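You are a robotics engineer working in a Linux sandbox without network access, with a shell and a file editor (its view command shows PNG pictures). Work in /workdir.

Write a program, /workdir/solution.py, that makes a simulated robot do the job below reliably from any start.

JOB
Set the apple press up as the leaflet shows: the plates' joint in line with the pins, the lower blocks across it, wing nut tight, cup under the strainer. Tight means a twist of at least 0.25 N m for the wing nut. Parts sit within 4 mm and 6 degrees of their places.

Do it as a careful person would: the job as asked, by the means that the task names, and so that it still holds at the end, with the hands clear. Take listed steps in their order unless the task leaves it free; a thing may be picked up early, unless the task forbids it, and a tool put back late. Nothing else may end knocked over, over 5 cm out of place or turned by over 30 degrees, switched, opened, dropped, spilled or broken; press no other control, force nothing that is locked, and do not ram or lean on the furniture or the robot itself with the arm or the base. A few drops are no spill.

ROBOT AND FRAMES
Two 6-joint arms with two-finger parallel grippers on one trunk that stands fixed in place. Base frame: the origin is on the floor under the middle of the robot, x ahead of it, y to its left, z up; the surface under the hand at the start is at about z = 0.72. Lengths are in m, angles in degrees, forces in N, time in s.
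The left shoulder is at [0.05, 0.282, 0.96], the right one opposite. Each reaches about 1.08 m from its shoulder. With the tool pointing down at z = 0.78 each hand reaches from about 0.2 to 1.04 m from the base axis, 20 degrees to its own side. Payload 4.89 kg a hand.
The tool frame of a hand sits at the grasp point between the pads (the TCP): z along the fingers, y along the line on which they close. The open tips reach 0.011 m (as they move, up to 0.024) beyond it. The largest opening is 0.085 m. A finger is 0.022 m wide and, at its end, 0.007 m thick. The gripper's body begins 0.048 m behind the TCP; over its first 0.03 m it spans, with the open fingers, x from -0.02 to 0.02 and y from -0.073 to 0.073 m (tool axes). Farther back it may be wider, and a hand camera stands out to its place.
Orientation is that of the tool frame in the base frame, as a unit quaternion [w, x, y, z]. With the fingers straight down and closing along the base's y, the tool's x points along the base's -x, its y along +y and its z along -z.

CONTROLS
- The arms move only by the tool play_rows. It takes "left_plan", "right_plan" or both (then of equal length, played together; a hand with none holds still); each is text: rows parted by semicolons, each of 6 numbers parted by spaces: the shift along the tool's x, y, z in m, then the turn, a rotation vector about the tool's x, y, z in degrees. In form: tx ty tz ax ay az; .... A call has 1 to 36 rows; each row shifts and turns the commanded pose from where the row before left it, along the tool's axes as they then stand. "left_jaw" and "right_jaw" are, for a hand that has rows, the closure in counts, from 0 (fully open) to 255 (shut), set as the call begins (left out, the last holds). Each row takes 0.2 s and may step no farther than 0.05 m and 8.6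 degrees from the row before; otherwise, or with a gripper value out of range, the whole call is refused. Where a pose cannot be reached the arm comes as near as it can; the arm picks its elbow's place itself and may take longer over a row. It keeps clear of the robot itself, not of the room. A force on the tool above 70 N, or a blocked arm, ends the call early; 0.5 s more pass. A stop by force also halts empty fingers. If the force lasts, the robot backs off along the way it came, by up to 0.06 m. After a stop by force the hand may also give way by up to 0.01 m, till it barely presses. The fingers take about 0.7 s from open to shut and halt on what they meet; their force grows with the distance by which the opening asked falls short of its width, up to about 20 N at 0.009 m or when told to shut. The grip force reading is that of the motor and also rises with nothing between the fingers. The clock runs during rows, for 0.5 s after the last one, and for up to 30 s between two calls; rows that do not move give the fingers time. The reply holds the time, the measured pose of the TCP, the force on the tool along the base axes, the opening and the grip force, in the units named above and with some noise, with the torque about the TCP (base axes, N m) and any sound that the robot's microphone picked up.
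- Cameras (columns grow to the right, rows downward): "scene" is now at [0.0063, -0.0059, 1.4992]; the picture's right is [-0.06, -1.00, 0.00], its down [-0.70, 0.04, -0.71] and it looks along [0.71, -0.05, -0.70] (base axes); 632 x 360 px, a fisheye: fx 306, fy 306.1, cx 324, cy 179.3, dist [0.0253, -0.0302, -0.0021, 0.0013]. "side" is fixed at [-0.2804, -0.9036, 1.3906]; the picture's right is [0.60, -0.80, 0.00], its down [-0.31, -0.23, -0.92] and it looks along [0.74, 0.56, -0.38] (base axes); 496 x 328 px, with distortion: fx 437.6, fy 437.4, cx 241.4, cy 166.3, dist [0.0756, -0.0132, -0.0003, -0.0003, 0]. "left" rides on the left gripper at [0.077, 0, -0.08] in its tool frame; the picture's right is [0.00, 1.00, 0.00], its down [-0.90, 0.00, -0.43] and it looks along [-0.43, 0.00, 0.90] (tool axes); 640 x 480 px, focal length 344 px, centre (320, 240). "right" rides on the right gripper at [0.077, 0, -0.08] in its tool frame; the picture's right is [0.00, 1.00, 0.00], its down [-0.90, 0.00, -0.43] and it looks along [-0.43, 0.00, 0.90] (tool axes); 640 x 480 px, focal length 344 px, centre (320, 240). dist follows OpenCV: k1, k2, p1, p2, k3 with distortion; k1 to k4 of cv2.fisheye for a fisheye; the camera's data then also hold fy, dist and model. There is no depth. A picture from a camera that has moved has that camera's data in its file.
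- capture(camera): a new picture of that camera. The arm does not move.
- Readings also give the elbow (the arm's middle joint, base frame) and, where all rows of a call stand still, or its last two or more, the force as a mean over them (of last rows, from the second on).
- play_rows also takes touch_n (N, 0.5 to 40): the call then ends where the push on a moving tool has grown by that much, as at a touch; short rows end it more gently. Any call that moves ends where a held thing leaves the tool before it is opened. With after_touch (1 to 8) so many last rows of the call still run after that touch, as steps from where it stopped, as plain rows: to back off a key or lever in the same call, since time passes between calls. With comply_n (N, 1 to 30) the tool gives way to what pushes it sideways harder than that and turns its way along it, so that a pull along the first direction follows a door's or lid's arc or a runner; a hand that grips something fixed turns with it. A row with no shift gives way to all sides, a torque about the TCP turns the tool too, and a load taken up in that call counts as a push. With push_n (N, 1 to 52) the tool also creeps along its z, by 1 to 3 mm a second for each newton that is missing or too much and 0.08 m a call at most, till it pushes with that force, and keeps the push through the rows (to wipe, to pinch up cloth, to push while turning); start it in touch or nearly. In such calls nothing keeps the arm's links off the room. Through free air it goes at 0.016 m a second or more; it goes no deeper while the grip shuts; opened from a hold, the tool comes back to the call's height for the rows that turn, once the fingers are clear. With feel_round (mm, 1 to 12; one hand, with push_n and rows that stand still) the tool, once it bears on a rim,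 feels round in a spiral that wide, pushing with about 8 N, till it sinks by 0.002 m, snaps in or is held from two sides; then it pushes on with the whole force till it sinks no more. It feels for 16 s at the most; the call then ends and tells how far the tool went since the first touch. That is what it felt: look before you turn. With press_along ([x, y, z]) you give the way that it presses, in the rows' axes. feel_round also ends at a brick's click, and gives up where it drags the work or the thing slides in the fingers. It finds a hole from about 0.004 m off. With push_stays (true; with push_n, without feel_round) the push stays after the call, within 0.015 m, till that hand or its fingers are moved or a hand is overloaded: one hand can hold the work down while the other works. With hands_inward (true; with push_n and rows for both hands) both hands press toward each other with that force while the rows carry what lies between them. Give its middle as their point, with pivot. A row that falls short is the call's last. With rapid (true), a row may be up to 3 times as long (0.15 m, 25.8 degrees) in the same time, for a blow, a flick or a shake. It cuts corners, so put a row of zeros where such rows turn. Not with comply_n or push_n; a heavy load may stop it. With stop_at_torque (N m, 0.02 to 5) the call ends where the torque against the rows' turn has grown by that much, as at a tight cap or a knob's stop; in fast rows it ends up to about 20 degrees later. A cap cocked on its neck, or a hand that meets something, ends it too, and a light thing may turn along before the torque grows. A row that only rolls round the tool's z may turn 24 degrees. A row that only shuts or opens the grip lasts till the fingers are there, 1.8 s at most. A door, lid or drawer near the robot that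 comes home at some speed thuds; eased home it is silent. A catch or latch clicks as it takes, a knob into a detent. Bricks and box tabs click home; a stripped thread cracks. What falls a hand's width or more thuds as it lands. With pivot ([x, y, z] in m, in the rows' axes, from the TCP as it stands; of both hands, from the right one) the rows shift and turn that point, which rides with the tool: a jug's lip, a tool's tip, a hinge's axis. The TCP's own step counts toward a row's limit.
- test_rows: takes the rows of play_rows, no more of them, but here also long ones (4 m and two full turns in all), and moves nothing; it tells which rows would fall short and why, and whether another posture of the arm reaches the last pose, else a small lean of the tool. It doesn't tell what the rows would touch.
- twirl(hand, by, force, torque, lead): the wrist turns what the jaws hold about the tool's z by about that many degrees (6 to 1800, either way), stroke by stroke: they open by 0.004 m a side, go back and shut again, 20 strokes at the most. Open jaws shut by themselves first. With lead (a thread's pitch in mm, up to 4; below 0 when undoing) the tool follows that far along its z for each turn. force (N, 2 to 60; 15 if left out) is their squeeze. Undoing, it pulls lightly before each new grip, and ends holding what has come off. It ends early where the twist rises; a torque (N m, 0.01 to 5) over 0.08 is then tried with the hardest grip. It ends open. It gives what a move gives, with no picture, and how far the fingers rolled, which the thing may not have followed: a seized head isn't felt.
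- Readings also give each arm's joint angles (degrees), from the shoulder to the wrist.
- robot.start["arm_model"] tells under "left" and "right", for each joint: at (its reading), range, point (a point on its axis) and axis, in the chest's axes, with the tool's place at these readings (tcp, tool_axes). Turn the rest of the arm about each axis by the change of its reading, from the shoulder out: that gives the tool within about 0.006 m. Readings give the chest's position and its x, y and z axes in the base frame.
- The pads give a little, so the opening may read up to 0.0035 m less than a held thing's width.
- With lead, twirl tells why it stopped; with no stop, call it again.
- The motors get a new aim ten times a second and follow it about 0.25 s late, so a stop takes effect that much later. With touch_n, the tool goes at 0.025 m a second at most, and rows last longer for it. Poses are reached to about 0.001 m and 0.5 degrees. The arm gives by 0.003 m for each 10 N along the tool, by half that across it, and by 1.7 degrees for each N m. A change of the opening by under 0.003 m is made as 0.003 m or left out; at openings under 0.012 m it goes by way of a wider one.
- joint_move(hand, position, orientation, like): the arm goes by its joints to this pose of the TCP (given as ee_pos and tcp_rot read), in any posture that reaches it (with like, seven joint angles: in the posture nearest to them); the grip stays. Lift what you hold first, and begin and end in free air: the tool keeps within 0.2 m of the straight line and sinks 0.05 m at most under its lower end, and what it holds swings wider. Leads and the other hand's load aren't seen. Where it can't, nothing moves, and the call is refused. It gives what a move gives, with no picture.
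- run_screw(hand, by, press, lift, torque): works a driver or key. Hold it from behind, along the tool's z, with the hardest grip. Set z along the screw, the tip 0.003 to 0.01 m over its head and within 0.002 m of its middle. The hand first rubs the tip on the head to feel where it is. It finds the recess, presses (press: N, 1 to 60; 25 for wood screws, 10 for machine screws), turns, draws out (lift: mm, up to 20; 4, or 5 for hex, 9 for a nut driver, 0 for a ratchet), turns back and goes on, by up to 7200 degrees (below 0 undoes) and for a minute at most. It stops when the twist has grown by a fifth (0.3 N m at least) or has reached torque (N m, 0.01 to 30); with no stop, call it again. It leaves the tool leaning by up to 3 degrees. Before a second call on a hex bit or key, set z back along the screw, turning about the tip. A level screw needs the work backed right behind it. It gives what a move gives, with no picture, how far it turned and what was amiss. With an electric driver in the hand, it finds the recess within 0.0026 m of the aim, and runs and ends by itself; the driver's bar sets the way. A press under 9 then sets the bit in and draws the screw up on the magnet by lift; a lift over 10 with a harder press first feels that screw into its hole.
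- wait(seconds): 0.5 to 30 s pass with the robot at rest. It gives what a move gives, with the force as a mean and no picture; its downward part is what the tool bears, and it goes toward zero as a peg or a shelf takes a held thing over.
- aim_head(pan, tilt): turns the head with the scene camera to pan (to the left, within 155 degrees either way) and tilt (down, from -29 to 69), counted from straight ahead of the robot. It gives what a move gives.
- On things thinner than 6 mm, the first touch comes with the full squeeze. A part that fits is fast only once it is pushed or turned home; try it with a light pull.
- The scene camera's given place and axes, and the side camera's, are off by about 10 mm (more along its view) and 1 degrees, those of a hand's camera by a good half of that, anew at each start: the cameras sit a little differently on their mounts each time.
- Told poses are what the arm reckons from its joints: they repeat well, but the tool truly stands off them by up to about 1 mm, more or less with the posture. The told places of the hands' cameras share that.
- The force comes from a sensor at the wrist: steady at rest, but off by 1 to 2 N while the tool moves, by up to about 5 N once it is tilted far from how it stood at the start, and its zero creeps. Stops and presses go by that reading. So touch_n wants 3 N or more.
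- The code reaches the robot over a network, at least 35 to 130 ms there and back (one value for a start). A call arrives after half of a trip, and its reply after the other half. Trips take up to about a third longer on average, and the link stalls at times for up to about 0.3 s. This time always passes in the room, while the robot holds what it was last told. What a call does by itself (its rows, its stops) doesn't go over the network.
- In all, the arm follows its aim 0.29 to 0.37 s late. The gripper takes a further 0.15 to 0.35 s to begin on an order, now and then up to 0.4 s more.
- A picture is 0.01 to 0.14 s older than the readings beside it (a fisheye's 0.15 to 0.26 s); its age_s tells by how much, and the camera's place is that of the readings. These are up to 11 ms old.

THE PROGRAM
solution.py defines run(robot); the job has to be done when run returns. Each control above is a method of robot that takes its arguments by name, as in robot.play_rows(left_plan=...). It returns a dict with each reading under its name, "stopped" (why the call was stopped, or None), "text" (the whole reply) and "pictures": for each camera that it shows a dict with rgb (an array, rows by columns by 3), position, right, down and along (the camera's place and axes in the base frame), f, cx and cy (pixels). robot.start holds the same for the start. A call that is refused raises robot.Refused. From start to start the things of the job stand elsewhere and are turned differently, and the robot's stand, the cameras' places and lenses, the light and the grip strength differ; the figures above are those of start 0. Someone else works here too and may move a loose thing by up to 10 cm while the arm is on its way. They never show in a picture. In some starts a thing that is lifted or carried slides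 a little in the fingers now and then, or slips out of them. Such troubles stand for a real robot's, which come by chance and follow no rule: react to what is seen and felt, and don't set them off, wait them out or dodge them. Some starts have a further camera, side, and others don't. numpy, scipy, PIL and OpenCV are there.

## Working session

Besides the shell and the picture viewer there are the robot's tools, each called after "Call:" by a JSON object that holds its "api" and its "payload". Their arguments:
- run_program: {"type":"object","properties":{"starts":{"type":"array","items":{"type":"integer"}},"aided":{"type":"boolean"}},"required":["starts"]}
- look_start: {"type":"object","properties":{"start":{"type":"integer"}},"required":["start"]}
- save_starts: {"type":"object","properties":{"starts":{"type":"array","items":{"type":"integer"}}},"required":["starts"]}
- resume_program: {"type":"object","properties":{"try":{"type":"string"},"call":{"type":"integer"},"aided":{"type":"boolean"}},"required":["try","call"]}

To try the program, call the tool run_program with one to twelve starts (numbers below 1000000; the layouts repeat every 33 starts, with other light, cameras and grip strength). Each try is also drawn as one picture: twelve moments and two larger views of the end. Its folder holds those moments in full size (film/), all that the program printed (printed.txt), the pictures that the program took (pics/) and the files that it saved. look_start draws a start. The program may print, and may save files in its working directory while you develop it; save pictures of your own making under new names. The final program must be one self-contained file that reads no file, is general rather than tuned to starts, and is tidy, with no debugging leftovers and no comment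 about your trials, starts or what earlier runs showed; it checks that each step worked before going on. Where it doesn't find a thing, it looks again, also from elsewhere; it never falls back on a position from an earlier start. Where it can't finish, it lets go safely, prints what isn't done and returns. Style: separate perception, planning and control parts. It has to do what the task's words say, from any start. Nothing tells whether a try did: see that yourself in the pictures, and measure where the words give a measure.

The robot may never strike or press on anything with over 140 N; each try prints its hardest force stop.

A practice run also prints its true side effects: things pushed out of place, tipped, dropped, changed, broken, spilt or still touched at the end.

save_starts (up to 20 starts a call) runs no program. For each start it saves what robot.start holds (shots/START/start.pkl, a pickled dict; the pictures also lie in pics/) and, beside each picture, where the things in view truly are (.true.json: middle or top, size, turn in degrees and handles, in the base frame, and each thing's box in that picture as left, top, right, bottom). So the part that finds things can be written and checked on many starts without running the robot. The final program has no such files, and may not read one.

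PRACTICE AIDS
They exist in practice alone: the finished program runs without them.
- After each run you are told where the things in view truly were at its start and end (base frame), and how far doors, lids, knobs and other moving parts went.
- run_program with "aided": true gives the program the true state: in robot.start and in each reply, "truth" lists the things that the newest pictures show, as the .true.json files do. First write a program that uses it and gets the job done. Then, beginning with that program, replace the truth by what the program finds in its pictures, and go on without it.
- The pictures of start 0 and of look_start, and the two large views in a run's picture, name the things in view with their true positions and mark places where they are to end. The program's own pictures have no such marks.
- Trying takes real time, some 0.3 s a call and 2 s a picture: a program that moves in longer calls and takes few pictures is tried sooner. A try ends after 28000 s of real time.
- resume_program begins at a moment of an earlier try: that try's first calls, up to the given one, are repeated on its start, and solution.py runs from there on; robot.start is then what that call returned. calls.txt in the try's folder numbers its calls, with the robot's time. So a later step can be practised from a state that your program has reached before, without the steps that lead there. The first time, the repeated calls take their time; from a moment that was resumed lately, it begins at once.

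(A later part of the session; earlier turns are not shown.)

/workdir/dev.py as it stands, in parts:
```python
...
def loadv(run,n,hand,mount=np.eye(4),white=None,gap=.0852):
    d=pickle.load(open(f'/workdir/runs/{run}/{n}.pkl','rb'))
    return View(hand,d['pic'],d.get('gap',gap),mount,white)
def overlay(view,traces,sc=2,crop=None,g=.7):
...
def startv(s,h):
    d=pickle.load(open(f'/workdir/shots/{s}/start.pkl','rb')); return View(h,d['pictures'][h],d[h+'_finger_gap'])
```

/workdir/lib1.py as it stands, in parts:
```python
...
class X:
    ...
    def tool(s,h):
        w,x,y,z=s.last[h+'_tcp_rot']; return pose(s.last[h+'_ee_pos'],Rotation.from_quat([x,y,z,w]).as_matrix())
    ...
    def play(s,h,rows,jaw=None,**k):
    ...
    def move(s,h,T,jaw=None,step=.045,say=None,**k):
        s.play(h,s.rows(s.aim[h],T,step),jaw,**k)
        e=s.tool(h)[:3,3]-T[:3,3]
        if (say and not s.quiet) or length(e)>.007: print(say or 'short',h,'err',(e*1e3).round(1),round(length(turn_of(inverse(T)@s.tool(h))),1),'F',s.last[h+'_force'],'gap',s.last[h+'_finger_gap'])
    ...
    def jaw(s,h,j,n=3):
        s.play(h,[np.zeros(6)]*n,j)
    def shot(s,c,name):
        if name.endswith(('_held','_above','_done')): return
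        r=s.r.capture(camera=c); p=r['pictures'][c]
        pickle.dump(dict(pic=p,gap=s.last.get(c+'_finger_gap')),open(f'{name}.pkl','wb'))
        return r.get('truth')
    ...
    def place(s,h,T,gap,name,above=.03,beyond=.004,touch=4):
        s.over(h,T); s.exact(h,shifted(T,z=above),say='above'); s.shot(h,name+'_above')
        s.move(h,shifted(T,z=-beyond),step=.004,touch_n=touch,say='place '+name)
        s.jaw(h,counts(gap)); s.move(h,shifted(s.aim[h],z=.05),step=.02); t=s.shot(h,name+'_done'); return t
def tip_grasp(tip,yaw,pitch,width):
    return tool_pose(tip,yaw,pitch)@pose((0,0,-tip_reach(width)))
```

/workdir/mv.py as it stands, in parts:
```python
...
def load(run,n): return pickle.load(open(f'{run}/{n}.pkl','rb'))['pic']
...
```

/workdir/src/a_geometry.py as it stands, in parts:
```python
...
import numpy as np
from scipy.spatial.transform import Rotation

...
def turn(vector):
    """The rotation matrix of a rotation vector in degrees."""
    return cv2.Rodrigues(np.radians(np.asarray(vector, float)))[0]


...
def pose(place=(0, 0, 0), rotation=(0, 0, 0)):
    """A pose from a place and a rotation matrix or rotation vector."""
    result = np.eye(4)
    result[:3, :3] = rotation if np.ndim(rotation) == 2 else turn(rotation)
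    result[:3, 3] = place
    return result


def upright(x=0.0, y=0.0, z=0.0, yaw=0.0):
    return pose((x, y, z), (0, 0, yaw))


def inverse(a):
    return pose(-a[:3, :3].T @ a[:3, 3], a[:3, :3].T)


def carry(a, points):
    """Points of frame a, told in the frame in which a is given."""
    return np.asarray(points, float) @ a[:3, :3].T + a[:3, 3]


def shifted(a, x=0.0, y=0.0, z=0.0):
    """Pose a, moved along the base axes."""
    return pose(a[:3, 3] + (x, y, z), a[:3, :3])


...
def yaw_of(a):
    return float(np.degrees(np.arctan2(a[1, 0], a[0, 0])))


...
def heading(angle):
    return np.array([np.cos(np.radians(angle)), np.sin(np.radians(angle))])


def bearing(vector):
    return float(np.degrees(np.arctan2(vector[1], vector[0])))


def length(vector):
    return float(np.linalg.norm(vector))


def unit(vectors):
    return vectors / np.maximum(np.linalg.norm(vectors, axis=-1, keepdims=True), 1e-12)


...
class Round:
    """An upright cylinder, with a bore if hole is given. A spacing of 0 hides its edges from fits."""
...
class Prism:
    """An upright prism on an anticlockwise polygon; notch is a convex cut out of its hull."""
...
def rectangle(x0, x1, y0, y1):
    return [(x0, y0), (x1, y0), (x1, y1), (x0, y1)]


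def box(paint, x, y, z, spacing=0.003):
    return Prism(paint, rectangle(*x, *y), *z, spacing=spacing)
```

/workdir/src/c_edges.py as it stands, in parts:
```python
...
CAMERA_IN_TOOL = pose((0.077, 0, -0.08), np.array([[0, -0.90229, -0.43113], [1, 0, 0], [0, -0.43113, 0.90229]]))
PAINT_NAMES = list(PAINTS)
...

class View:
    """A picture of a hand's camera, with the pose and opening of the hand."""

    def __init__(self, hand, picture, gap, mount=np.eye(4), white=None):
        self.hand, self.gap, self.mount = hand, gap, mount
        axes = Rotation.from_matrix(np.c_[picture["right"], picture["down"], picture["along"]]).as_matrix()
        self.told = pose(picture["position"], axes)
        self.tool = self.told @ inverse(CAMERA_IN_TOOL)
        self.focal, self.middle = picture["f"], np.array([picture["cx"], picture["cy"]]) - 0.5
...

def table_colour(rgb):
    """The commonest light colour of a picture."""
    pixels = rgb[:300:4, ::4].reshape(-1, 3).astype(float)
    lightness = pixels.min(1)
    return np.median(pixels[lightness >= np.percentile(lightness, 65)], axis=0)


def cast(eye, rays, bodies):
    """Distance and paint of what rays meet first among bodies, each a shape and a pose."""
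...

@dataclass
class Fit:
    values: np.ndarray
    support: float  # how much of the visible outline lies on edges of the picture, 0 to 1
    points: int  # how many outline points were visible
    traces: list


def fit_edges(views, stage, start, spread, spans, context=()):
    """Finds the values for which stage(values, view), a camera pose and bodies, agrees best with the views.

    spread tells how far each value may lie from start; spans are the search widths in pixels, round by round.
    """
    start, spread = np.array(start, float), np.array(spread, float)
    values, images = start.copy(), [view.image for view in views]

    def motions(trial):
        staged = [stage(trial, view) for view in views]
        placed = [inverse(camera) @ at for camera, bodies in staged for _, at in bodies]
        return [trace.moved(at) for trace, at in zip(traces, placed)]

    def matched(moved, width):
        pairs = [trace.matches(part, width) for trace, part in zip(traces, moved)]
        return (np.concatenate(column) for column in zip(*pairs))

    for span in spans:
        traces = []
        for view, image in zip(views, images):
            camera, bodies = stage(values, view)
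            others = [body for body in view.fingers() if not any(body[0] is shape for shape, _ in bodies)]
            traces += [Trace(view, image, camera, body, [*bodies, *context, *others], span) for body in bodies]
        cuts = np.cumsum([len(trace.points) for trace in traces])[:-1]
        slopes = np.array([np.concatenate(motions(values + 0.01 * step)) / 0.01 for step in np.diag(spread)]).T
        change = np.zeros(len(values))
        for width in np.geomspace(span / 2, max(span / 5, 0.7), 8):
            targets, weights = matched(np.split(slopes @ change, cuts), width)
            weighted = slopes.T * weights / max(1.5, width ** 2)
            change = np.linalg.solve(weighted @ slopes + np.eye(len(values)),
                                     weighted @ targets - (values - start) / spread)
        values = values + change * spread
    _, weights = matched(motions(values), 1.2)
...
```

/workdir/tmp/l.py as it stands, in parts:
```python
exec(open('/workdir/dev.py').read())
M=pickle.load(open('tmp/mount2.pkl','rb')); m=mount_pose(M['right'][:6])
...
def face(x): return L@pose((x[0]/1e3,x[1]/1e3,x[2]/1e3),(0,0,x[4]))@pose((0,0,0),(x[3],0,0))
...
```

View /workdir/tmp/a.png

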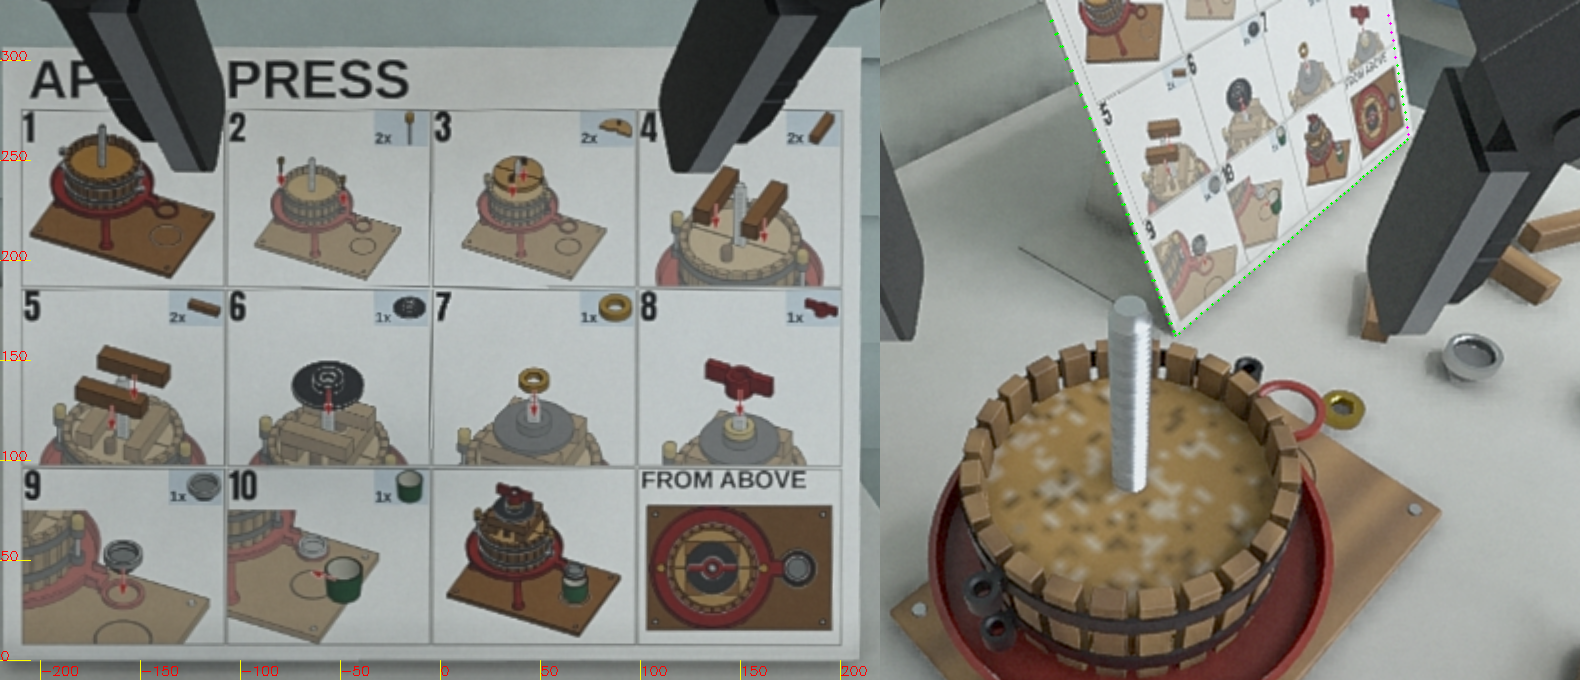

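```bash
cd /workdir; rm src/b_parts.py; cat > src/b_models.py <<'EOF'
# =============================================================================
# Models of the things, each in its own frame with z = 0 at its foot
# =============================================================================

PAINTS = {  # colours as shares of the table's; None where they cannot be foretold
    "table": (1.0, 1.0, 1.0), "red": (0.67, 0.22, 0.2), "iron": (0.17, 0.17, 0.18),
    "oak": (0.67, 0.49, 0.33), "beech": (0.78, 0.61, 0.39), "walnut": (0.42, 0.3, 0.22),
    "brass": (0.58, 0.46, 0.12), "green": (0.42, 0.58, 0.46), "pulp": (0.72, 0.54, 0.26),
    "ink": (0.3, 0.22, 0.15), "pad": (0.55, 0.56, 0.62), "rubber": (0.2, 0.2, 0.2),
    "steel": None, "enamel": None, "paper": None, "print": None, "unknown": None,
}

LUG_OFFSET, RING_OFFSET, SCREW_TOP, THREAD_PITCH = 0.086, 0.143, 0.2485, 0.002
BOARD = [box("oak", (-0.110, 0.200), (-0.105, 0.105), (0, 0.010), 0.006),
         Round("ink", 0.0328, 0.010, 0.0105, 0.0312, (RING_OFFSET, 0), 0.005)]
FRAME = [
    *[Round("red", 0.009, 0.010, 0.087, at=0.096 * heading(a), spacing=0) for a in (60, 180, 300)],
    Round("red", 0.104, 0.0885, 0.1015, 0.100, spacing=0.006),
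    Round("red", 0.101, 0.0865, 0.0905, spacing=0),
    box("red", (0.100, 0.120), (-0.013, 0.013), (0.0765, 0.0985), 0),
    Round("red", 0.024, 0.0755, 0.0805, 0.018, (RING_OFFSET, 0)),
    Round("oak", 0.0754, 0.0905, 0.1645, 0.067, spacing=0),
    Round("iron", 0.077, 0.1445, 0.1565, 0.0754, spacing=0.006),
    Round("iron", 0.077, 0.1055, 0.1175, 0.0754, spacing=0.006),
    Round("pulp", 0.067, 0.0905, 0.145, spacing=0),
    Round("steel", 0.0078, 0.145, 0.2435, spacing=0.004),
    Round("steel", 0.005, 0.2435, SCREW_TOP, spacing=0),
    *[Round("iron", 0.0073, z, z + 0.012, 0.004, (s * LUG_OFFSET, 0), 0.002) for s in (1, -1) for z in (0.1055, 0.1445)],
]
PRESS = BOARD + FRAME  # on the screw's axis, x toward the ring

STAND = [Prism("paper", [(-0.097, 0), (0.097, 0), (0.06, 0.268), (0.057, 0.268)], -0.216, 0.216, spacing=0)]
DRAWINGS = [box("print", (x0 / 1000, x1 / 1000), (y0 / 1000, y1 / 1000), (0, 0.002), 0) for x0, x1, y0, y1 in (
    (-195, -115, 200, 255), (-85, -20, 200, 240), (15, 80, 200, 245), (120, 190, 190, 240),
    (-185, -120, 100, 150), (-85, -20, 100, 145), (20, 85, 100, 130), (125, 185, 100, 145),
    (-203, -125, 10, 70), (-100, -35, 15, 65), (20, 85, 20, 75), (108, 200, 15, 77))]


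def leaflet_bodies(at):
    """The leaflet on its stand: x along its lower edge, y away from the reader."""
    return [(STAND, at @ pose(rotation=np.array([[0, 0, 1.0], [1, 0, 0], [0, 1, 0]]))),
            (DRAWINGS, at @ pose((0, -0.097, 0), (60, 0, 0)))]


KNOB_OFFSET = 0.038
HALF_DISC = [0.064 * heading(a) for a in np.linspace(0.9, 179.1, 25)]
SHAPES = {
    "pin": [Round("brass", 0.0075, 0.0515, 0.0655, spacing=0.0015), Round("steel", 0.003, 0, 0.0515, spacing=0.002)],
    "holder": [box("walnut", (-0.045, 0.045), (-0.020, 0.020), (0, 0.034))],
    "plate": [Prism("beech", [*HALF_DISC, (-0.010, 0.001), (-0.010, 0.010), (0.010, 0.010), (0.010, 0.001)],
                    0, 0.014, rectangle(-0.010, 0.010, -0.010, 0.010)),
              Round("walnut", 0.007, 0.014, 0.031, at=(0, KNOB_OFFSET), spacing=0.002)],
    "block": [box("oak", (-0.0447, 0.0447), (-0.0107, 0.0107), (0, 0.0217))],
    "disc": [Round("iron", 0.045, 0, 0.006, 0.009), Round("iron", 0.019, 0.006, 0.018, 0.009, spacing=0.002)],
    "washer": [Round("brass", 0.017, 0, 0.0087, 0.0088, spacing=0.0015)],
    "nut": [Round("red", 0.016, 0, 0.024, 0.0075, spacing=0.002),
            box("red", (0.015, 0.0395), (-0.004, 0.004), (0.0085, 0.029), 0.002),
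            box("red", (-0.0395, -0.015), (-0.004, 0.004), (0.0085, 0.029), 0.002)],
    "strainer": [Round("steel", 0.0215, 0.012, 0.021, 0.017, spacing=0.002), Round("steel", 0.014, 0, 0.012, spacing=0),
                 Round("steel", 0.018, 0.011, 0.012, spacing=0)],
    "cup": [Round("green", 0.0282, 0.0472, 0.048, 0.0253, spacing=0.002),
            Round("enamel", 0.0265, 0, 0.0472, 0.0253, spacing=0)],
}
COUNTS = {"holder": 1, "pin": 2, "plate": 2, "block": 4, "disc": 1, "washer": 1, "nut": 1, "strainer": 1, "cup": 1}
PERIODS = {"holder": 180, "plate": 360, "block": 180, "nut": 180}  # the turn after which a thing looks the same


def tip_reach(gap):
    """How far the finger tips stand out beyond the TCP at an opening."""
    return float(np.sqrt(0.05715 ** 2 - (gap / 2 - 0.0051) ** 2) - 0.0322)


PAD = [box("rubber", (-0.011, 0.011), (-0.0375, 0), (0, 0.0015), 0.002),
       box("pad", (-0.011, 0.011), (-0.0375, 0), (0.0015, 0.007), 0.002)]
FINGER_BACK = [box("unknown", (-0.008, 0.008), (-0.040, -0.004), (0.007, 0.017), 0),
               box("unknown", (-0.016, 0.016), (-0.070, -0.036), (0.003, 0.022), 0),
               box("unknown", (-0.022, 0.022), (-0.110, -0.046), (0.018, 0.060), 0),
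               box("unknown", (-0.022, 0.022), (-0.110, -0.060), (-0.012, 0.018), 0)]


def finger_poses(tool, gap):
    """The frames of both fingers: at the tip, y along the finger, z outward from the pad's face."""
    return [tool @ pose((0, s * (gap / 2 + 0.0003), tip_reach(gap)), np.array([[-s, 0, 0], [0, 0, s], [0, 1, 0]], float))
            for s in (1, -1)]


def finger_bodies(tool, gap):
    return [(shape, at) for at in finger_poses(tool, gap) for shape in (PAD, FINGER_BACK)]


EOF
python - <<'EOF'
s=open('/workdir/src/c_edges.py').read()
a=s.index('class View:'); b=s.index('def table_colour')
s=s[:a]+'''@dataclass
class Lens:
    """What has been learnt about a camera: its offset from its told place, and the table's colour in it."""
    mount: np.ndarray = field(default_factory=lambda: np.eye(4))
    white: np.ndarray = None


class View:
    """A picture with its camera. gap is the opening of the hand that carries the camera, if one does."""

    def __init__(self, picture, lens, gap=None):
        self.lens, self.gap = lens, gap
        axes = Rotation.from_matrix(np.c_[picture["right"], picture["down"], picture["along"]]).as_matrix()
        self.told = pose(picture["position"], axes)
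        self.tool = self.told @ inverse(CAMERA_IN_TOOL)
        self.focal, self.middle = picture["f"], np.array([picture["cx"], picture["cy"]]) - 0.5
        self.rgb = picture["rgb"]
        if picture.get("model") == "fisheye":
            fisheye = self.matrix
            self.middle = np.array([450.0, 250.0])
            self.rgb = cv2.fisheye.undistortImage(self.rgb, fisheye, np.array(picture["dist"]), Knew=self.matrix,
                                                  new_size=(900, 500))
        self.size = np.array(self.rgb.shape[1::-1])

    @property
    def camera(self):
        return self.told @ self.lens.mount

    @property
    def matrix(self):
        return np.array([[self.focal, 0, self.middle[0]], [0, self.focal, self.middle[1]], [0, 0, 1.0]])

    @property
    def image(self):
        """The colours as shares of the table's."""
        white = table_colour(self.rgb) if self.lens.white is None else self.lens.white
        return cv2.GaussianBlur(self.rgb.astype(np.float32), (0, 0), 0.6) / white.astype(np.float32)

    def pixels(self, points):
        """Pixels of points that are given in the camera's frame."""
        return self.focal * points[..., :2] / np.maximum(points[..., 2:], 1e-3) + self.middle

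    def rays(self, pixels, camera):
        flat = (pixels - self.middle) / self.focal
        return unit(np.c_[flat, np.ones(len(flat))]) @ camera[:3, :3].T

    def fingers(self):
        return [] if self.gap is None else finger_bodies(self.tool, self.gap)

    def clear(self, bodies):
        """A mask of the picture: 1 away from its border, the fingers and the bodies."""
        columns, rows = self.size // 4
        pixels = np.stack(np.meshgrid(np.arange(columns), np.arange(rows)), -1).reshape(-1, 2) * 4 + 1.5
        depth, _ = cast(self.camera[:3, 3], self.rays(pixels, self.camera), [*self.fingers(), *bodies])
        free = np.isinf(depth).reshape(rows, columns) & self.rgb[:4 * rows:4, :4 * columns:4].any(2)
        free = cv2.erode(free.astype(np.float32), np.ones((3, 3)), borderValue=0)
        return cv2.resize(free, tuple(map(int, self.size)))


'''+s[b:]
s=s.replace("pixels = rgb[:300:4, ::4]","pixels = rgb[::4, ::4]").replace("np.percentile(lightness, 65)","np.percentile(lightness, 70)")
open('/workdir/src/c_edges.py','w').write(s)
EOF
cat > src/d_search.py <<'EOF'
# =============================================================================
# Perception: searching pictures for things
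# =============================================================================


def band(values, low, high, soft):
    return np.clip(np.minimum(values - low, high - values) / soft + 0.5, 0, 1)


def cue(paint, image):
    """How well the colours of an image agree with a paint, from 0 to 1."""
    red, green, blue = (image[..., k] + 0.01 for k in range(3))
    warm, yellow, light = (red - green) / (red + green), (green - blue) / (green + blue), (red + green + blue) / 3
    if paint == "red":
        return band(warm, 0.25, 2, 0.08)
    if paint == "brass":
        return band(yellow, 0.32, 2, 0.1) * band(warm, -0.05, 0.27, 0.06)
    if paint == "iron":
        return band(light, -1, 0.3, 0.1) * band(warm, -0.12, 0.1, 0.06)
    if paint == "green":
        return band(warm, -1, -0.022, 0.03)
    if paint == "steel":
        return band(light, 0.2, 0.8, 0.15) * band(warm, -0.06, 0.06, 0.04) * band(yellow, -0.15, 0.08, 0.05)
    if paint == "print":
        return band(np.minimum(green, blue), -1, 0.68, 0.35)
    wood = band(warm, 0.055, 0.26, 0.04) * band(yellow, 0.07, 0.38, 0.06)
    return wood * (band(light, -1, 0.46, 0.15) if paint == "walnut" else band(light, 0.24, 2, 0.15))


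def oriented_edges(image, soft):
    """Two maps of the edges in an image: the cosine and sine of twice their direction, times their strength."""
    across, along = (cv2.Sobel(image, cv2.CV_32F, *way, scale=0.125).reshape(*image.shape[:2], -1)
                     for way in ((1, 0), (0, 1)))
    xx, yy, xy = (across ** 2).mean(2), (along ** 2).mean(2), (across * along).mean(2)
    return (xx - yy) / (xx + yy + soft ** 2), 2 * xy / (xx + yy + soft ** 2)


@dataclass
class Area:
    """A level grid: x runs along its columns, y along its rows."""
    low: np.ndarray
    high: np.ndarray
    cell: float

    @classmethod
    def around(cls, place, reach, cell):
        return cls(np.array(place[:2]) - reach, np.array(place[:2]) + reach, cell)

    @property
    def size(self):
        return tuple(int(n) + 1 for n in np.round((self.high - self.low) / self.cell))

    def points(self, z):
        columns, rows = np.meshgrid(*map(np.arange, self.size))
        return np.c_[self.low + self.cell * np.c_[columns.ravel(), rows.ravel()], np.full(rows.size, z)]


def top_of(bodies, area):
    """Height and paint of bodies as seen from straight above; the height is NaN beside them."""
    eye = np.r_[(area.low + area.high) / 2, 50.0]
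    rays = unit(area.points(bodies[0][1][2, 3]) - eye)
    depth, paint = cast(eye, rays, bodies)
    height = np.where(np.isfinite(depth), eye[2] + np.minimum(depth, 100) * rays[:, 2], np.nan)
    return height.reshape(area.size[::-1]), paint.reshape(area.size[::-1])


class Pattern:
    """What a thing looks like from above: weighted marks for its paints and edges, on level layers."""

    def __init__(self, bodies, paints, reach, cell, layer, edge_share=0.5):
        self.cell, self.reach, self.layers = cell, reach, []
        area = Area.around((0, 0), reach, cell)
        height, paint = top_of(bodies, area)
        points = area.points(0)[:, :2].reshape(*height.shape, 2)
        nearest = height[tuple(distance_transform_edt(np.isnan(height), return_indices=True)[1])]
        for name in paints:
            shown = (paint == PAINT_NAMES.index(name)).astype(np.float32)
            weights = shown - 0.8 * cv2.GaussianBlur(shown, (0, 0), 4)
            weights *= (1 - edge_share) / len(paints) / weights[weights > 0].sum()
            self.add(name, points, weights, nearest, layer)
        if edge_share:
            relief = np.nan_to_num(height).astype(np.float32)
            cosine, sine = oriented_edges(np.minimum(relief, 0.004) + 0.1 * relief, 0.0005)
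            weights = cosine + 1j * sine
            self.add("edge", points, weights * edge_share / np.abs(weights).sum(), cv2.dilate(relief, np.ones((3, 3))), layer)

    def add(self, name, points, weights, heights, layer):
        used = np.abs(weights) > 0.03 * np.abs(weights).max()
        levels = np.round(heights / layer)
        for level in np.unique(levels[used]):
            here = used & (levels == level)
            if np.abs(weights[here]).sum() > 0.02 * np.abs(weights).sum():
                self.layers.append((name, round(float(heights[here].mean()) / 0.003) * 0.003, points[here], weights[here]))

    def kernel(self, points, weights, yaw):
        half = int(np.ceil(np.linalg.norm(points, axis=1).max() / self.cell))
        cells = np.round(points @ turn((0, 0, yaw))[:2, :2].T / self.cell).astype(int) + half
        kernel = np.zeros((2 * half + 1,) * 2, np.float32)
        np.add.at(kernel, (cells[:, 1], cells[:, 0]), weights)
        return kernel


class Mosaic:
    """Views laid together on level planes, without their fingers and the hiding bodies."""

    def __init__(self, views, area, floor, hiding=()):
        self.area, self.floor, self.planes, self.cues = area, floor, {}, {}
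        self.views = [(view, np.dstack([view.image, view.clear(hiding)])) for view in views]

    def plane(self, height):
        """The colours at a height over the floor, and where any view shows them."""
        if height not in self.planes:
            area, total = self.area, 0
            grid = np.array([[area.cell, 0, area.low[0]], [0, area.cell, area.low[1]], [0, 0, self.floor + height], [0, 0, 1]])
            xs, ys = (np.float32(low + area.cell * np.arange(n)) for low, n in zip(area.low, area.size))
            for view, layers in self.views:
                warp, eye = view.matrix @ inverse(view.camera)[:3] @ grid, np.float32(view.camera[:3, 3])
                laid = cv2.warpPerspective(layers, warp, area.size, flags=cv2.INTER_LINEAR | cv2.WARP_INVERSE_MAP)
                ahead = np.add.outer(warp[2, 1] * np.arange(len(ys)), warp[2, 0] * np.arange(len(xs))) > -warp[2, 2]
                squared = np.add.outer((ys - eye[1]) ** 2, (xs - eye[0]) ** 2) + (self.floor + height - eye[2]) ** 2
                weight = cv2.blur(laid[..., 3], (7, 7)) * laid[..., 3] ** 2 * ahead / np.float32(squared) ** 4
                laid[..., 3] = 1
                total = total + laid * weight[..., None]
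            seen = total[..., 3] > 0
            self.planes[height] = total[..., :3] / np.maximum(total[..., 3:], 1e-12), seen
        return self.planes[height]

    def cue(self, name, height):
        if (name, height) not in self.cues:
            image, seen = self.plane(height)
            inner = cv2.erode(seen.astype(np.float32), np.ones((3, 3)))
            maps = oriented_edges(image, 0.025) if name == "edge" else [cue(name, image)]
            self.cues[name, height] = [one * inner for one in maps]
        return self.cues[name, height]

    def sweep(self, pattern, yaws, count, spacing):
        """The best few places for a pattern, as scores and poses on the floor."""
        scores = np.zeros((len(yaws), *self.area.size[::-1]), np.float32)
        for score, yaw in zip(scores, yaws):
            for name, height, points, weights in pattern.layers:
                turned = weights * np.exp(2j * np.radians(yaw)) if name == "edge" else weights
                for values, part in zip(self.cue(name, height), (turned.real, turned.imag)):
                    score += cv2.filter2D(values, -1, pattern.kernel(points, part, yaw), borderType=cv2.BORDER_CONSTANT)
        best, found = scores.max(0), []
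        for _ in range(count):
            _, score, _, (column, row) = cv2.minMaxLoc(best)
            x, y = self.area.low + self.area.cell * np.array([column, row])
            found.append((score, upright(x, y, self.floor, yaws[scores[:, row, column].argmax()])))
            cv2.circle(best, (column, row), int(spacing / self.area.cell), -1, -1)
        return found


EOF
sed -i 's/^from scipy.spatial.transform import Rotation/from scipy.ndimage import distance_transform_edt\nfrom scipy.spatial.transform import Rotation/' src/a_geometry.py
python - <<'EOF'
s=open('/workdir/dev.py').read()
s=s.replace("return View(hand,d['pic'],d.get('gap',gap),mount,white)","return View(d['pic'],Lens(mount,white),d.get('gap',gap))")
s=s.replace("return View(h,d['pictures'][h],d[h+'_finger_gap'])","return View(d['pictures'][h],Lens(),d.get(h+'_finger_gap'))")
open('/workdir/dev.py','w').write(s)
EOF
cat > tmp/p1.py <<'EOF'
import sys; sys.path.insert(0,'/workdir')
from dev import *
PP=Pattern([(PRESS,np.eye(4))],['red','oak'],.26,.008,.03,0)
LP=Pattern(leaflet_bodies(np.eye(4)),['print'],.27,.008,.02,0)
print([(l[0],round(l[1],3),len(l[2])) for l in PP.layers],len(LP.layers))
ims=[];out={}
for s in range(33):
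    v=startv(s,'scene'); t=time.time()
    M=Mosaic([v],Area(np.array([.1,-1.]),np.array([1.5,1.1]),.008),.72)
    f=M.sweep(PP,np.arange(0,360,10),2,.1)
    g=M.sweep(LP,np.arange(-170,0,5),2,.05)
    print(s,[(round(a,2),T[:2,3].round(3),round(yaw_of(T))) for a,T in f[:1]],round(f[1][0],2),[(round(a,2),T[:2,3].round(3),round(yaw_of(T))) for a,T in g[:1]],round(g[1][0],2),round(time.time()-t,1))
    out[s]=(f[0][1],g[0][1])
pickle.dump(out,open('tmp/rough.pkl','wb'))
EOF
python tmp/p1.py
```

```text
[('red', 0.009, 626), ('red', 0.093, 364), ('red', 0.15, 304), ('oak', 0.009, 1324), ('oak', 0.093, 328), ('oak', 0.15, 304)] 12
0 [(0.52, array([0.804, 0.   ]), -90)] 0.26 [(0.52, array([ 1.116, -0.216]), -105)] 0.52 1.4
1 [(0.56, array([0.692, 0.048]), -90)] 0.29 [(0.53, array([0.188, 0.08 ]), -90)] 0.52 1.4
2 [(0.48, array([0.732, 0.   ]), -90)] 0.26 [(0.51, array([ 0.188, -0.208]), -90)] 0.51 1.3
3 [(0.53, array([0.828, 0.   ]), -90)] 0.28 [(0.54, array([ 1.116, -0.248]), -105)] 0.51 1.3
4 [(0.49, array([0.74, 0.  ]), -90)] 0.26 [(0.53, array([ 1.092, -0.288]), -100)] 0.51 1.3
5 [(0.52, array([ 0.9  , -0.064]), -90)] 0.25 [(0.49, array([0.308, 0.136]), -90)] 0.49 1.3
6 [(0.53, array([0.724, 0.152]), -90)] 0.27 [(0.51, array([ 1.076, -0.096]), -80)] 0.49 1.3
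7 [(0.52, array([ 0.812, -0.056]), -90)] 0.25 [(0.51, array([0.188, 0.08 ]), -90)] 0.5 1.3
8 [(0.5, array([ 0.78, -0.12]), -90)] 0.24 [(0.53, array([ 1.14, -0.4 ]), -100)] 0.5 1.3
9 [(0.52, array([0.78 , 0.112]), -90)] 0.27 [(0.52, array([0.26, 0.12]), -85)] 0.52 1.3
10 [(0.48, array([0.772, 0.   ]), -90)] 0.26 [(0.54, array([0.276, 0.16 ]), -90)] 0.52 1.4
11 [(0.5, array([ 0.804, -0.12 ]), -90)] 0.28 [(0.5, array([0.252, 0.12 ]), -90)] 0.49 1.3
12 [(0.53, array([0.828, 0.   ]), -90)] 0.27 [(0.51, array([ 1.204, -0.264]), -100)] 0.49 1.3
13 [(0.51, array([0.812, 0.064]), -90)] 0.25 [(0.51, array([0.188, 0.096]), -90)] 0.5 1.4
14 [(0.52, array([ 0.78, -0.08]), -90)] 0.26 [(0.5, array([ 0.236, -0.024]), -85)] 0.5 1.4
15 [(0.49, array([ 0.684, -0.088]), -90)] 0.25 [(0.47, array([ 0.188, -0.816]), -90)] 0.46 1.3
16 [(0.51, array([0.66 , 0.032]), -90)] 0.26 [(0.56, array([0.188, 0.072]), -90)] 0.55 1.3
17 [(0.51, array([0.78 , 0.064]), -90)] 0.27 [(0.51, array([0.244, 0.216]), -85)] 0.51 1.3
18 [(0.53, array([ 0.86 , -0.064]), -90)] 0.26 [(0.52, array([0.284, 0.152]), -90)] 0.47 1.3
19 [(0.5, array([ 0.828, -0.072]), -90)] 0.26 [(0.49, array([0.26 , 0.136]), -90)] 0.48 1.3
20 [(0.55, array([0.74, 0.24]), -90)] 0.27 [(0.5, array([ 0.188, -0.2  ]), -90)] 0.5 1.3
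21 [(0.54, array([0.7  , 0.096]), -90)] 0.29 [(0.56, array([ 0.988, -0.312]), -90)] 0.52 1.3
22 [(0.49, array([0.588, 0.52 ]), -50)] 0.24 [(0.5, array([0.34 , 0.024]), -50)] 0.49 1.2
23 [(0.57, array([ 0.82 , -0.016]), -90)] 0.29 [(0.49, array([0.236, 0.104]), -105)] 0.48 1.2
24 [(0.55, array([0.836, 0.096]), -90)] 0.28 [(0.55, array([ 1.084, -0.32 ]), -105)] 0.44 1.2
25 [(0.52, array([0.716, 0.016]), -90)] 0.29 [(0.5, array([0.188, 0.04 ]), -90)] 0.5 1.2
26 [(0.53, array([ 0.86 , -0.008]), -90)] 0.27 [(0.52, array([ 1.172, -0.376]), -85)] 0.48 1.2
27 [(0.52, array([ 0.844, -0.056]), -90)] 0.25 [(0.51, array([0.292, 0.16 ]), -90)] 0.5 1.3
28 [(0.51, array([ 0.78 , -0.032]), -90)] 0.27 [(0.5, array([0.26 , 0.144]), -95)] 0.5 1.3
29 [(0.52, array([ 0.852, -0.056]), -90)] 0.25 [(0.52, array([ 1.172, -0.296]), -90)] 0.5 1.3
30 [(0.54, array([0.796, 0.056]), -90)] 0.27 [(0.49, array([ 1.244, -0.44 ]), -30)] 0.48 1.3
31 [(0.5, array([0.78 , 0.008]), -90)] 0.25 [(0.51, array([0.236, 0.168]), -90)] 0.5 1.3
32 [(0.52, array([ 0.828, -0.008]), -90)] 0.26 [(0.51, array([0.292, 0.192]), -85)] 0.51 1.3
```

```bash
cd /workdir; python - <<'EOF'
s=open('/workdir/src/d_search.py').read()
s=s.replace("edge_share=0.5):","edge_share=0.5, surround=0.8):").replace("shown - 0.8 * cv2","shown - surround * cv2")
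open('/workdir/src/d_search.py','w').write(s)
EOF
cat > tmp/p2.py <<'EOF'
import sys; sys.path.insert(0,'/workdir')
from dev import *
LP=Pattern(leaflet_bodies(np.eye(4)),['print'],.27,.008,.015,0,1.05)
print(sum(l[3].sum() for l in LP.layers),len(LP.layers))
out=pickle.load(open('tmp/rough.pkl','rb')); ims=[]
for s in range(33):
    v=startv(s,'scene'); t=time.time(); P=out[s][0]
    M=Mosaic([v],Area.around(P[:2,3],.7,.008),.72,[(PRESS,P)])
    g=M.sweep(LP,yaw_of(P)+np.arange(-40,41,4),2,.08)
    R=inverse(P)@g[0][1]
    print(s,round(g[0][0],2),R[:2,3].round(3),round(yaw_of(R)),round(g[1][0],2),round(time.time()-t,1))
    out[s]=(P,g[0][1])
pickle.dump(out,open('tmp/rough.pkl','wb'))
EOF
python tmp/p2.py
```

```text
0.060345963 15
0 0.5 [0.22  0.308] -16 0.34 0.6
1 0.5 [0.412 0.276] 4 0.35 0.5
2 0.43 [0.38 0.26] 4 0.31 0.5
3 0.53 [0.252 0.292] -16 0.34 0.5
4 0.51 [0.284 0.348] -12 0.34 0.5
5 0.38 [0.404 0.252] 0 0.28 0.5
6 0.48 [0.252 0.356] 8 0.32 0.5
7 0.47 [0.276 0.404] 0 0.3 0.5
8 0.47 [0.276 0.356] -12 0.33 0.5
9 0.36 [0.276 0.372] 4 0.32 0.5
10 0.45 [0.252 0.3  ] 12 0.35 0.5
11 0.4 [0.348 0.316] -12 0.32 0.5
12 0.52 [0.268 0.372] -12 0.33 0.5
13 0.3 [ 0.396 -0.612] 0 0.29 0.5
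14 0.5 [0.34  0.364] -4 0.33 0.5
15 0.44 [0.268 0.34 ] -16 0.29 0.5
16 0.45 [0.236 0.308] 4 0.29 0.5
17 0.41 [0.372 0.252] -4 0.31 0.5
18 0.44 [0.244 0.356] 8 0.36 0.5
19 0.49 [0.26  0.388] -12 0.31 0.5
20 0.31 [0.244 0.396] 4 0.29 0.5
21 0.43 [0.412 0.292] -4 0.34 0.5
22 0.41 [0.224 0.36 ] 4 0.33 0.5
23 0.45 [0.324 0.38 ] 4 0.31 0.5
24 0.52 [0.412 0.244] -16 0.33 0.5
25 0.38 [0.252 0.356] 4 0.3 0.5
26 0.47 [0.364 0.308] 4 0.29 0.5
27 0.48 [0.292 0.3  ] -8 0.3 0.5
28 0.43 [0.22  0.356] 8 0.33 0.5
29 0.5 [0.236 0.316] 4 0.31 0.5
30 0.43 [0.22 0.38] -12 0.29 0.5
31 0.41 [0.284 0.3  ] 0 0.32 0.5
32 0.49 [0.212 0.332] 4 0.32 0.5
```

```bash
cd /workdir; cat > solution.py <<'EOF'
import sys; sys.path.insert(0,'/workdir')
from lib1 import *
def nut(t): return [(a['centre'],a['yaw'],a['tilt']) for a in (t or []) if a['name']=='wing nut']
def run(robot):
    x=X(robot); h='right'; x.last=robot.wait(seconds=.5); x.quiet=True
    def say(s): print(s,x.last[h+'_ee_pos'],'F',x.last.get(h+'_mean force'),x.last[h+'_force'],'T',x.last[h+'_wrist_torque'][2],(x.last['stopped'] or '')[:60])
    say('start'); roll=lambda a,n:[np.array([0,0,0,0,0,a/n])]*n
    dz=lambda d:[np.array([0,0,d,0,0,0])]
    x.play(h,dz(-.002)+dz(0)*3); say('pull before'); x.play(h,dz(.003)+dz(0)*3); say('press')
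    x.play(h,roll(60,8)); say('turn'); x.play(h,dz(-.003)+dz(0)*3); say('pull'); x.play(h,dz(.0015)+dz(0)*3); say('back')
    x.jaw(h,80); print(nut(x.shot(h,'a'))); x.move(h,shifted(x.aim[h],z=.05))
    c=np.array([.6867,.0454]); foot=.72+.2417; a=30-60+90
    def at(a,dz=0): return tip_grasp((*(c+.033*heading(a)),foot+.020+(a-60)/360*.002+dz),30,20,0)
    x.move(h,at(a,.03),jaw=255); x.jaw(h,255); x.move(h,at(a),step=.01,touch_n=5); x.last=robot.wait(seconds=.5); say('down')
    F0=np.array(x.last[h+'_mean force']); T0=np.array(x.last[h+'_wrist_torque'])
    def twist():
        F=np.array(x.last[h+'_mean force'])-F0; r=np.array(x.last[h+'_ee_pos'][:2])-c
        return round(r[0]*F[1]-r[1]*F[0]+x.last[h+'_wrist_torque'][2]-T0[2],3),round(length(F),1)
    for k in range(8):
        rows=[];p=x.aim[h]
        for i in range(1,19): q=at(a-20*i); rows+=x.rows(p,q); p=q
        x.play(h,rows,touch_n=7); 
        if x.last['stopped']:
            say('stop'); tip=carry(x.tool(h),(0,0,tip_reach(0))); a-=(a-bearing(tip[:2]-c))%360; break
        a-=360; print(k,nut(x.shot(h,f'c{k}')))
    print(a,nut(x.shot(h,'b')))
    for i in range(12):
        a-=5; x.play(h,x.rows(x.aim[h],at(a))+dz(0)*3); print(a,twist())
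        if twist()[0]>.45: break
    print(nut(x.shot(h,'b')))
    x.move(h,at(a+25),step=.005); x.move(h,at(a+25,.05)); print(nut(x.shot(h,'d')))
EOF
```

```text
(no output)
```

Call:
{"api": "resume_program", "payload": {"try": "014_start1", "call": 177, "aided": true}}

```text
start 1: the program ran to its end; ended at 380 s after 36 calls; force stops 0; side effects: none; picture: runs/018_start1/film.png
truly, at the start (base frame, m): basket pin middle [0.546, 0.425, 0.757], turned -111.0 degrees; basket pin middle [0.59, 0.408, 0.757], turned -111.0 degrees; half plate middle [0.655, 0.228, 0.736], turned 6.0 degrees; half plate middle [0.733, 0.363, 0.736], turned 4.0 degrees; oak block middle [0.676, -0.429, 0.731], turned -12.0 degrees; oak block middle [0.452, -0.094, 0.731], turned 102.0 degrees; oak block middle [0.661, -0.521, 0.731], turned 64.0 degrees; oak block middle [0.733, -0.314, 0.731], turned 118.0 degrees; iron pressure disc middle [0.484, 0.302, 0.729], turned -109.0 degrees; brass washer middle [0.686, -0.189, 0.724], turned 84.0 degrees; little strainer middle [0.64, -0.297, 0.73], turned 166.0 degrees; green enamel cup middle [0.52, -0.344, 0.744], turned -136.0 degrees; wing nut middle [0.486, 0.013, 0.735], turned -32.0 degrees; leaflet middle [0.942, -0.366, 0.853], turned -86.0 degrees; pin holder middle [0.568, 0.416, 0.737], turned -21.0 degrees
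truly, at the end (base frame, m): basket pin middle [0.687, -0.04, 0.858], turned -150.0 degrees; basket pin middle [0.687, 0.132, 0.858], turned -174.0 degrees; half plate middle [0.655, 0.045, 0.881], turned 89.0 degrees; half plate middle [0.72, 0.045, 0.881], turned -90.0 degrees; oak block middle [0.687, 0.078, 0.89], turned 0.0 degrees; oak block middle [0.687, 0.013, 0.89], turned 0.0 degrees; oak block middle [0.72, 0.046, 0.912], turned 90.0 degrees; oak block middle [0.654, 0.046, 0.912], turned 90.0 degrees; iron pressure disc middle [0.688, 0.045, 0.932], turned -108.0 degrees; brass washer middle [0.687, 0.045, 0.945], turned 24.0 degrees; little strainer middle [0.64, -0.297, 0.73], turned 166.0 degrees; green enamel cup middle [0.52, -0.344, 0.744], turned -136.0 degrees; wing nut middle [0.687, 0.045, 0.965], turned -15.0 degrees; pin holder middle [0.568, 0.416, 0.737], turned -21.0 degrees
start [0.687, 0.0448, 0.9923] F [0.17, -2.02, -2.71] [0.3, -2.9, -2.6] T 0.0 
pull before [0.6867, 0.0453, 0.9942] F [2.09, -1.19, -3.02] [1.4, -0.4, -1.7] T 0.0 
press [0.6871, 0.0454, 0.9924] F [0.63, -2.52, -0.28] [0.7, -2.5, -0.2] T 0.0 
turn [0.6872, 0.045, 0.992] F None [3.5, -2.3, -0.1] T 0.06 
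pull [0.6871, 0.045, 0.992] F [3.77, -1.91, -5.59] [3.9, -2.0, -5.6] T 0.04 
back [0.6871, 0.045, 0.992] F [3.46, -2.2, -2.17] [3.3, -2.1, -2.3] T 0.04 
[([0.687, 0.045, 0.976], -30.0, 0)]
down [0.6956, 0.0704, 1.0056] F [0.36, -0.47, -0.84] [0.4, -0.3, -0.6] T 0.01 
0 [([0.687, 0.045, 0.975], 33.0, 0)]
1 [([0.687, 0.045, 0.973], 33.0, 0)]
2 [([0.687, 0.045, 0.971], 32.0, 0)]
3 [([0.687, 0.045, 0.969], 34.0, 0)]
4 [([0.687, 0.045, 0.967], 33.0, 0)]
5 [([0.687, 0.045, 0.965], 34.0, 0)]
stop [0.7038, 0.0634, 0.994] F None [0.3, -0.8, -0.9] T 0.01 stopped in row 2 (right hand): the force on the tool changed
-2117.524247504644 [([0.687, 0.045, 0.965], -2.0, 0)]
-2122.524247504644 (np.float64(-0.014), 0.4)
-2127.524247504644 (np.float64(0.103), 5.5)
-2132.524247504644 (np.float64(0.243), 11.3)
-2137.524247504644 (np.float64(0.347), 13.6)
-2142.524247504644 (np.float64(0.475), 18.5)
[([0.687, 0.045, 0.965], -15.0, 0)]
[([0.687, 0.045, 0.965], -15.0, 0)]
```

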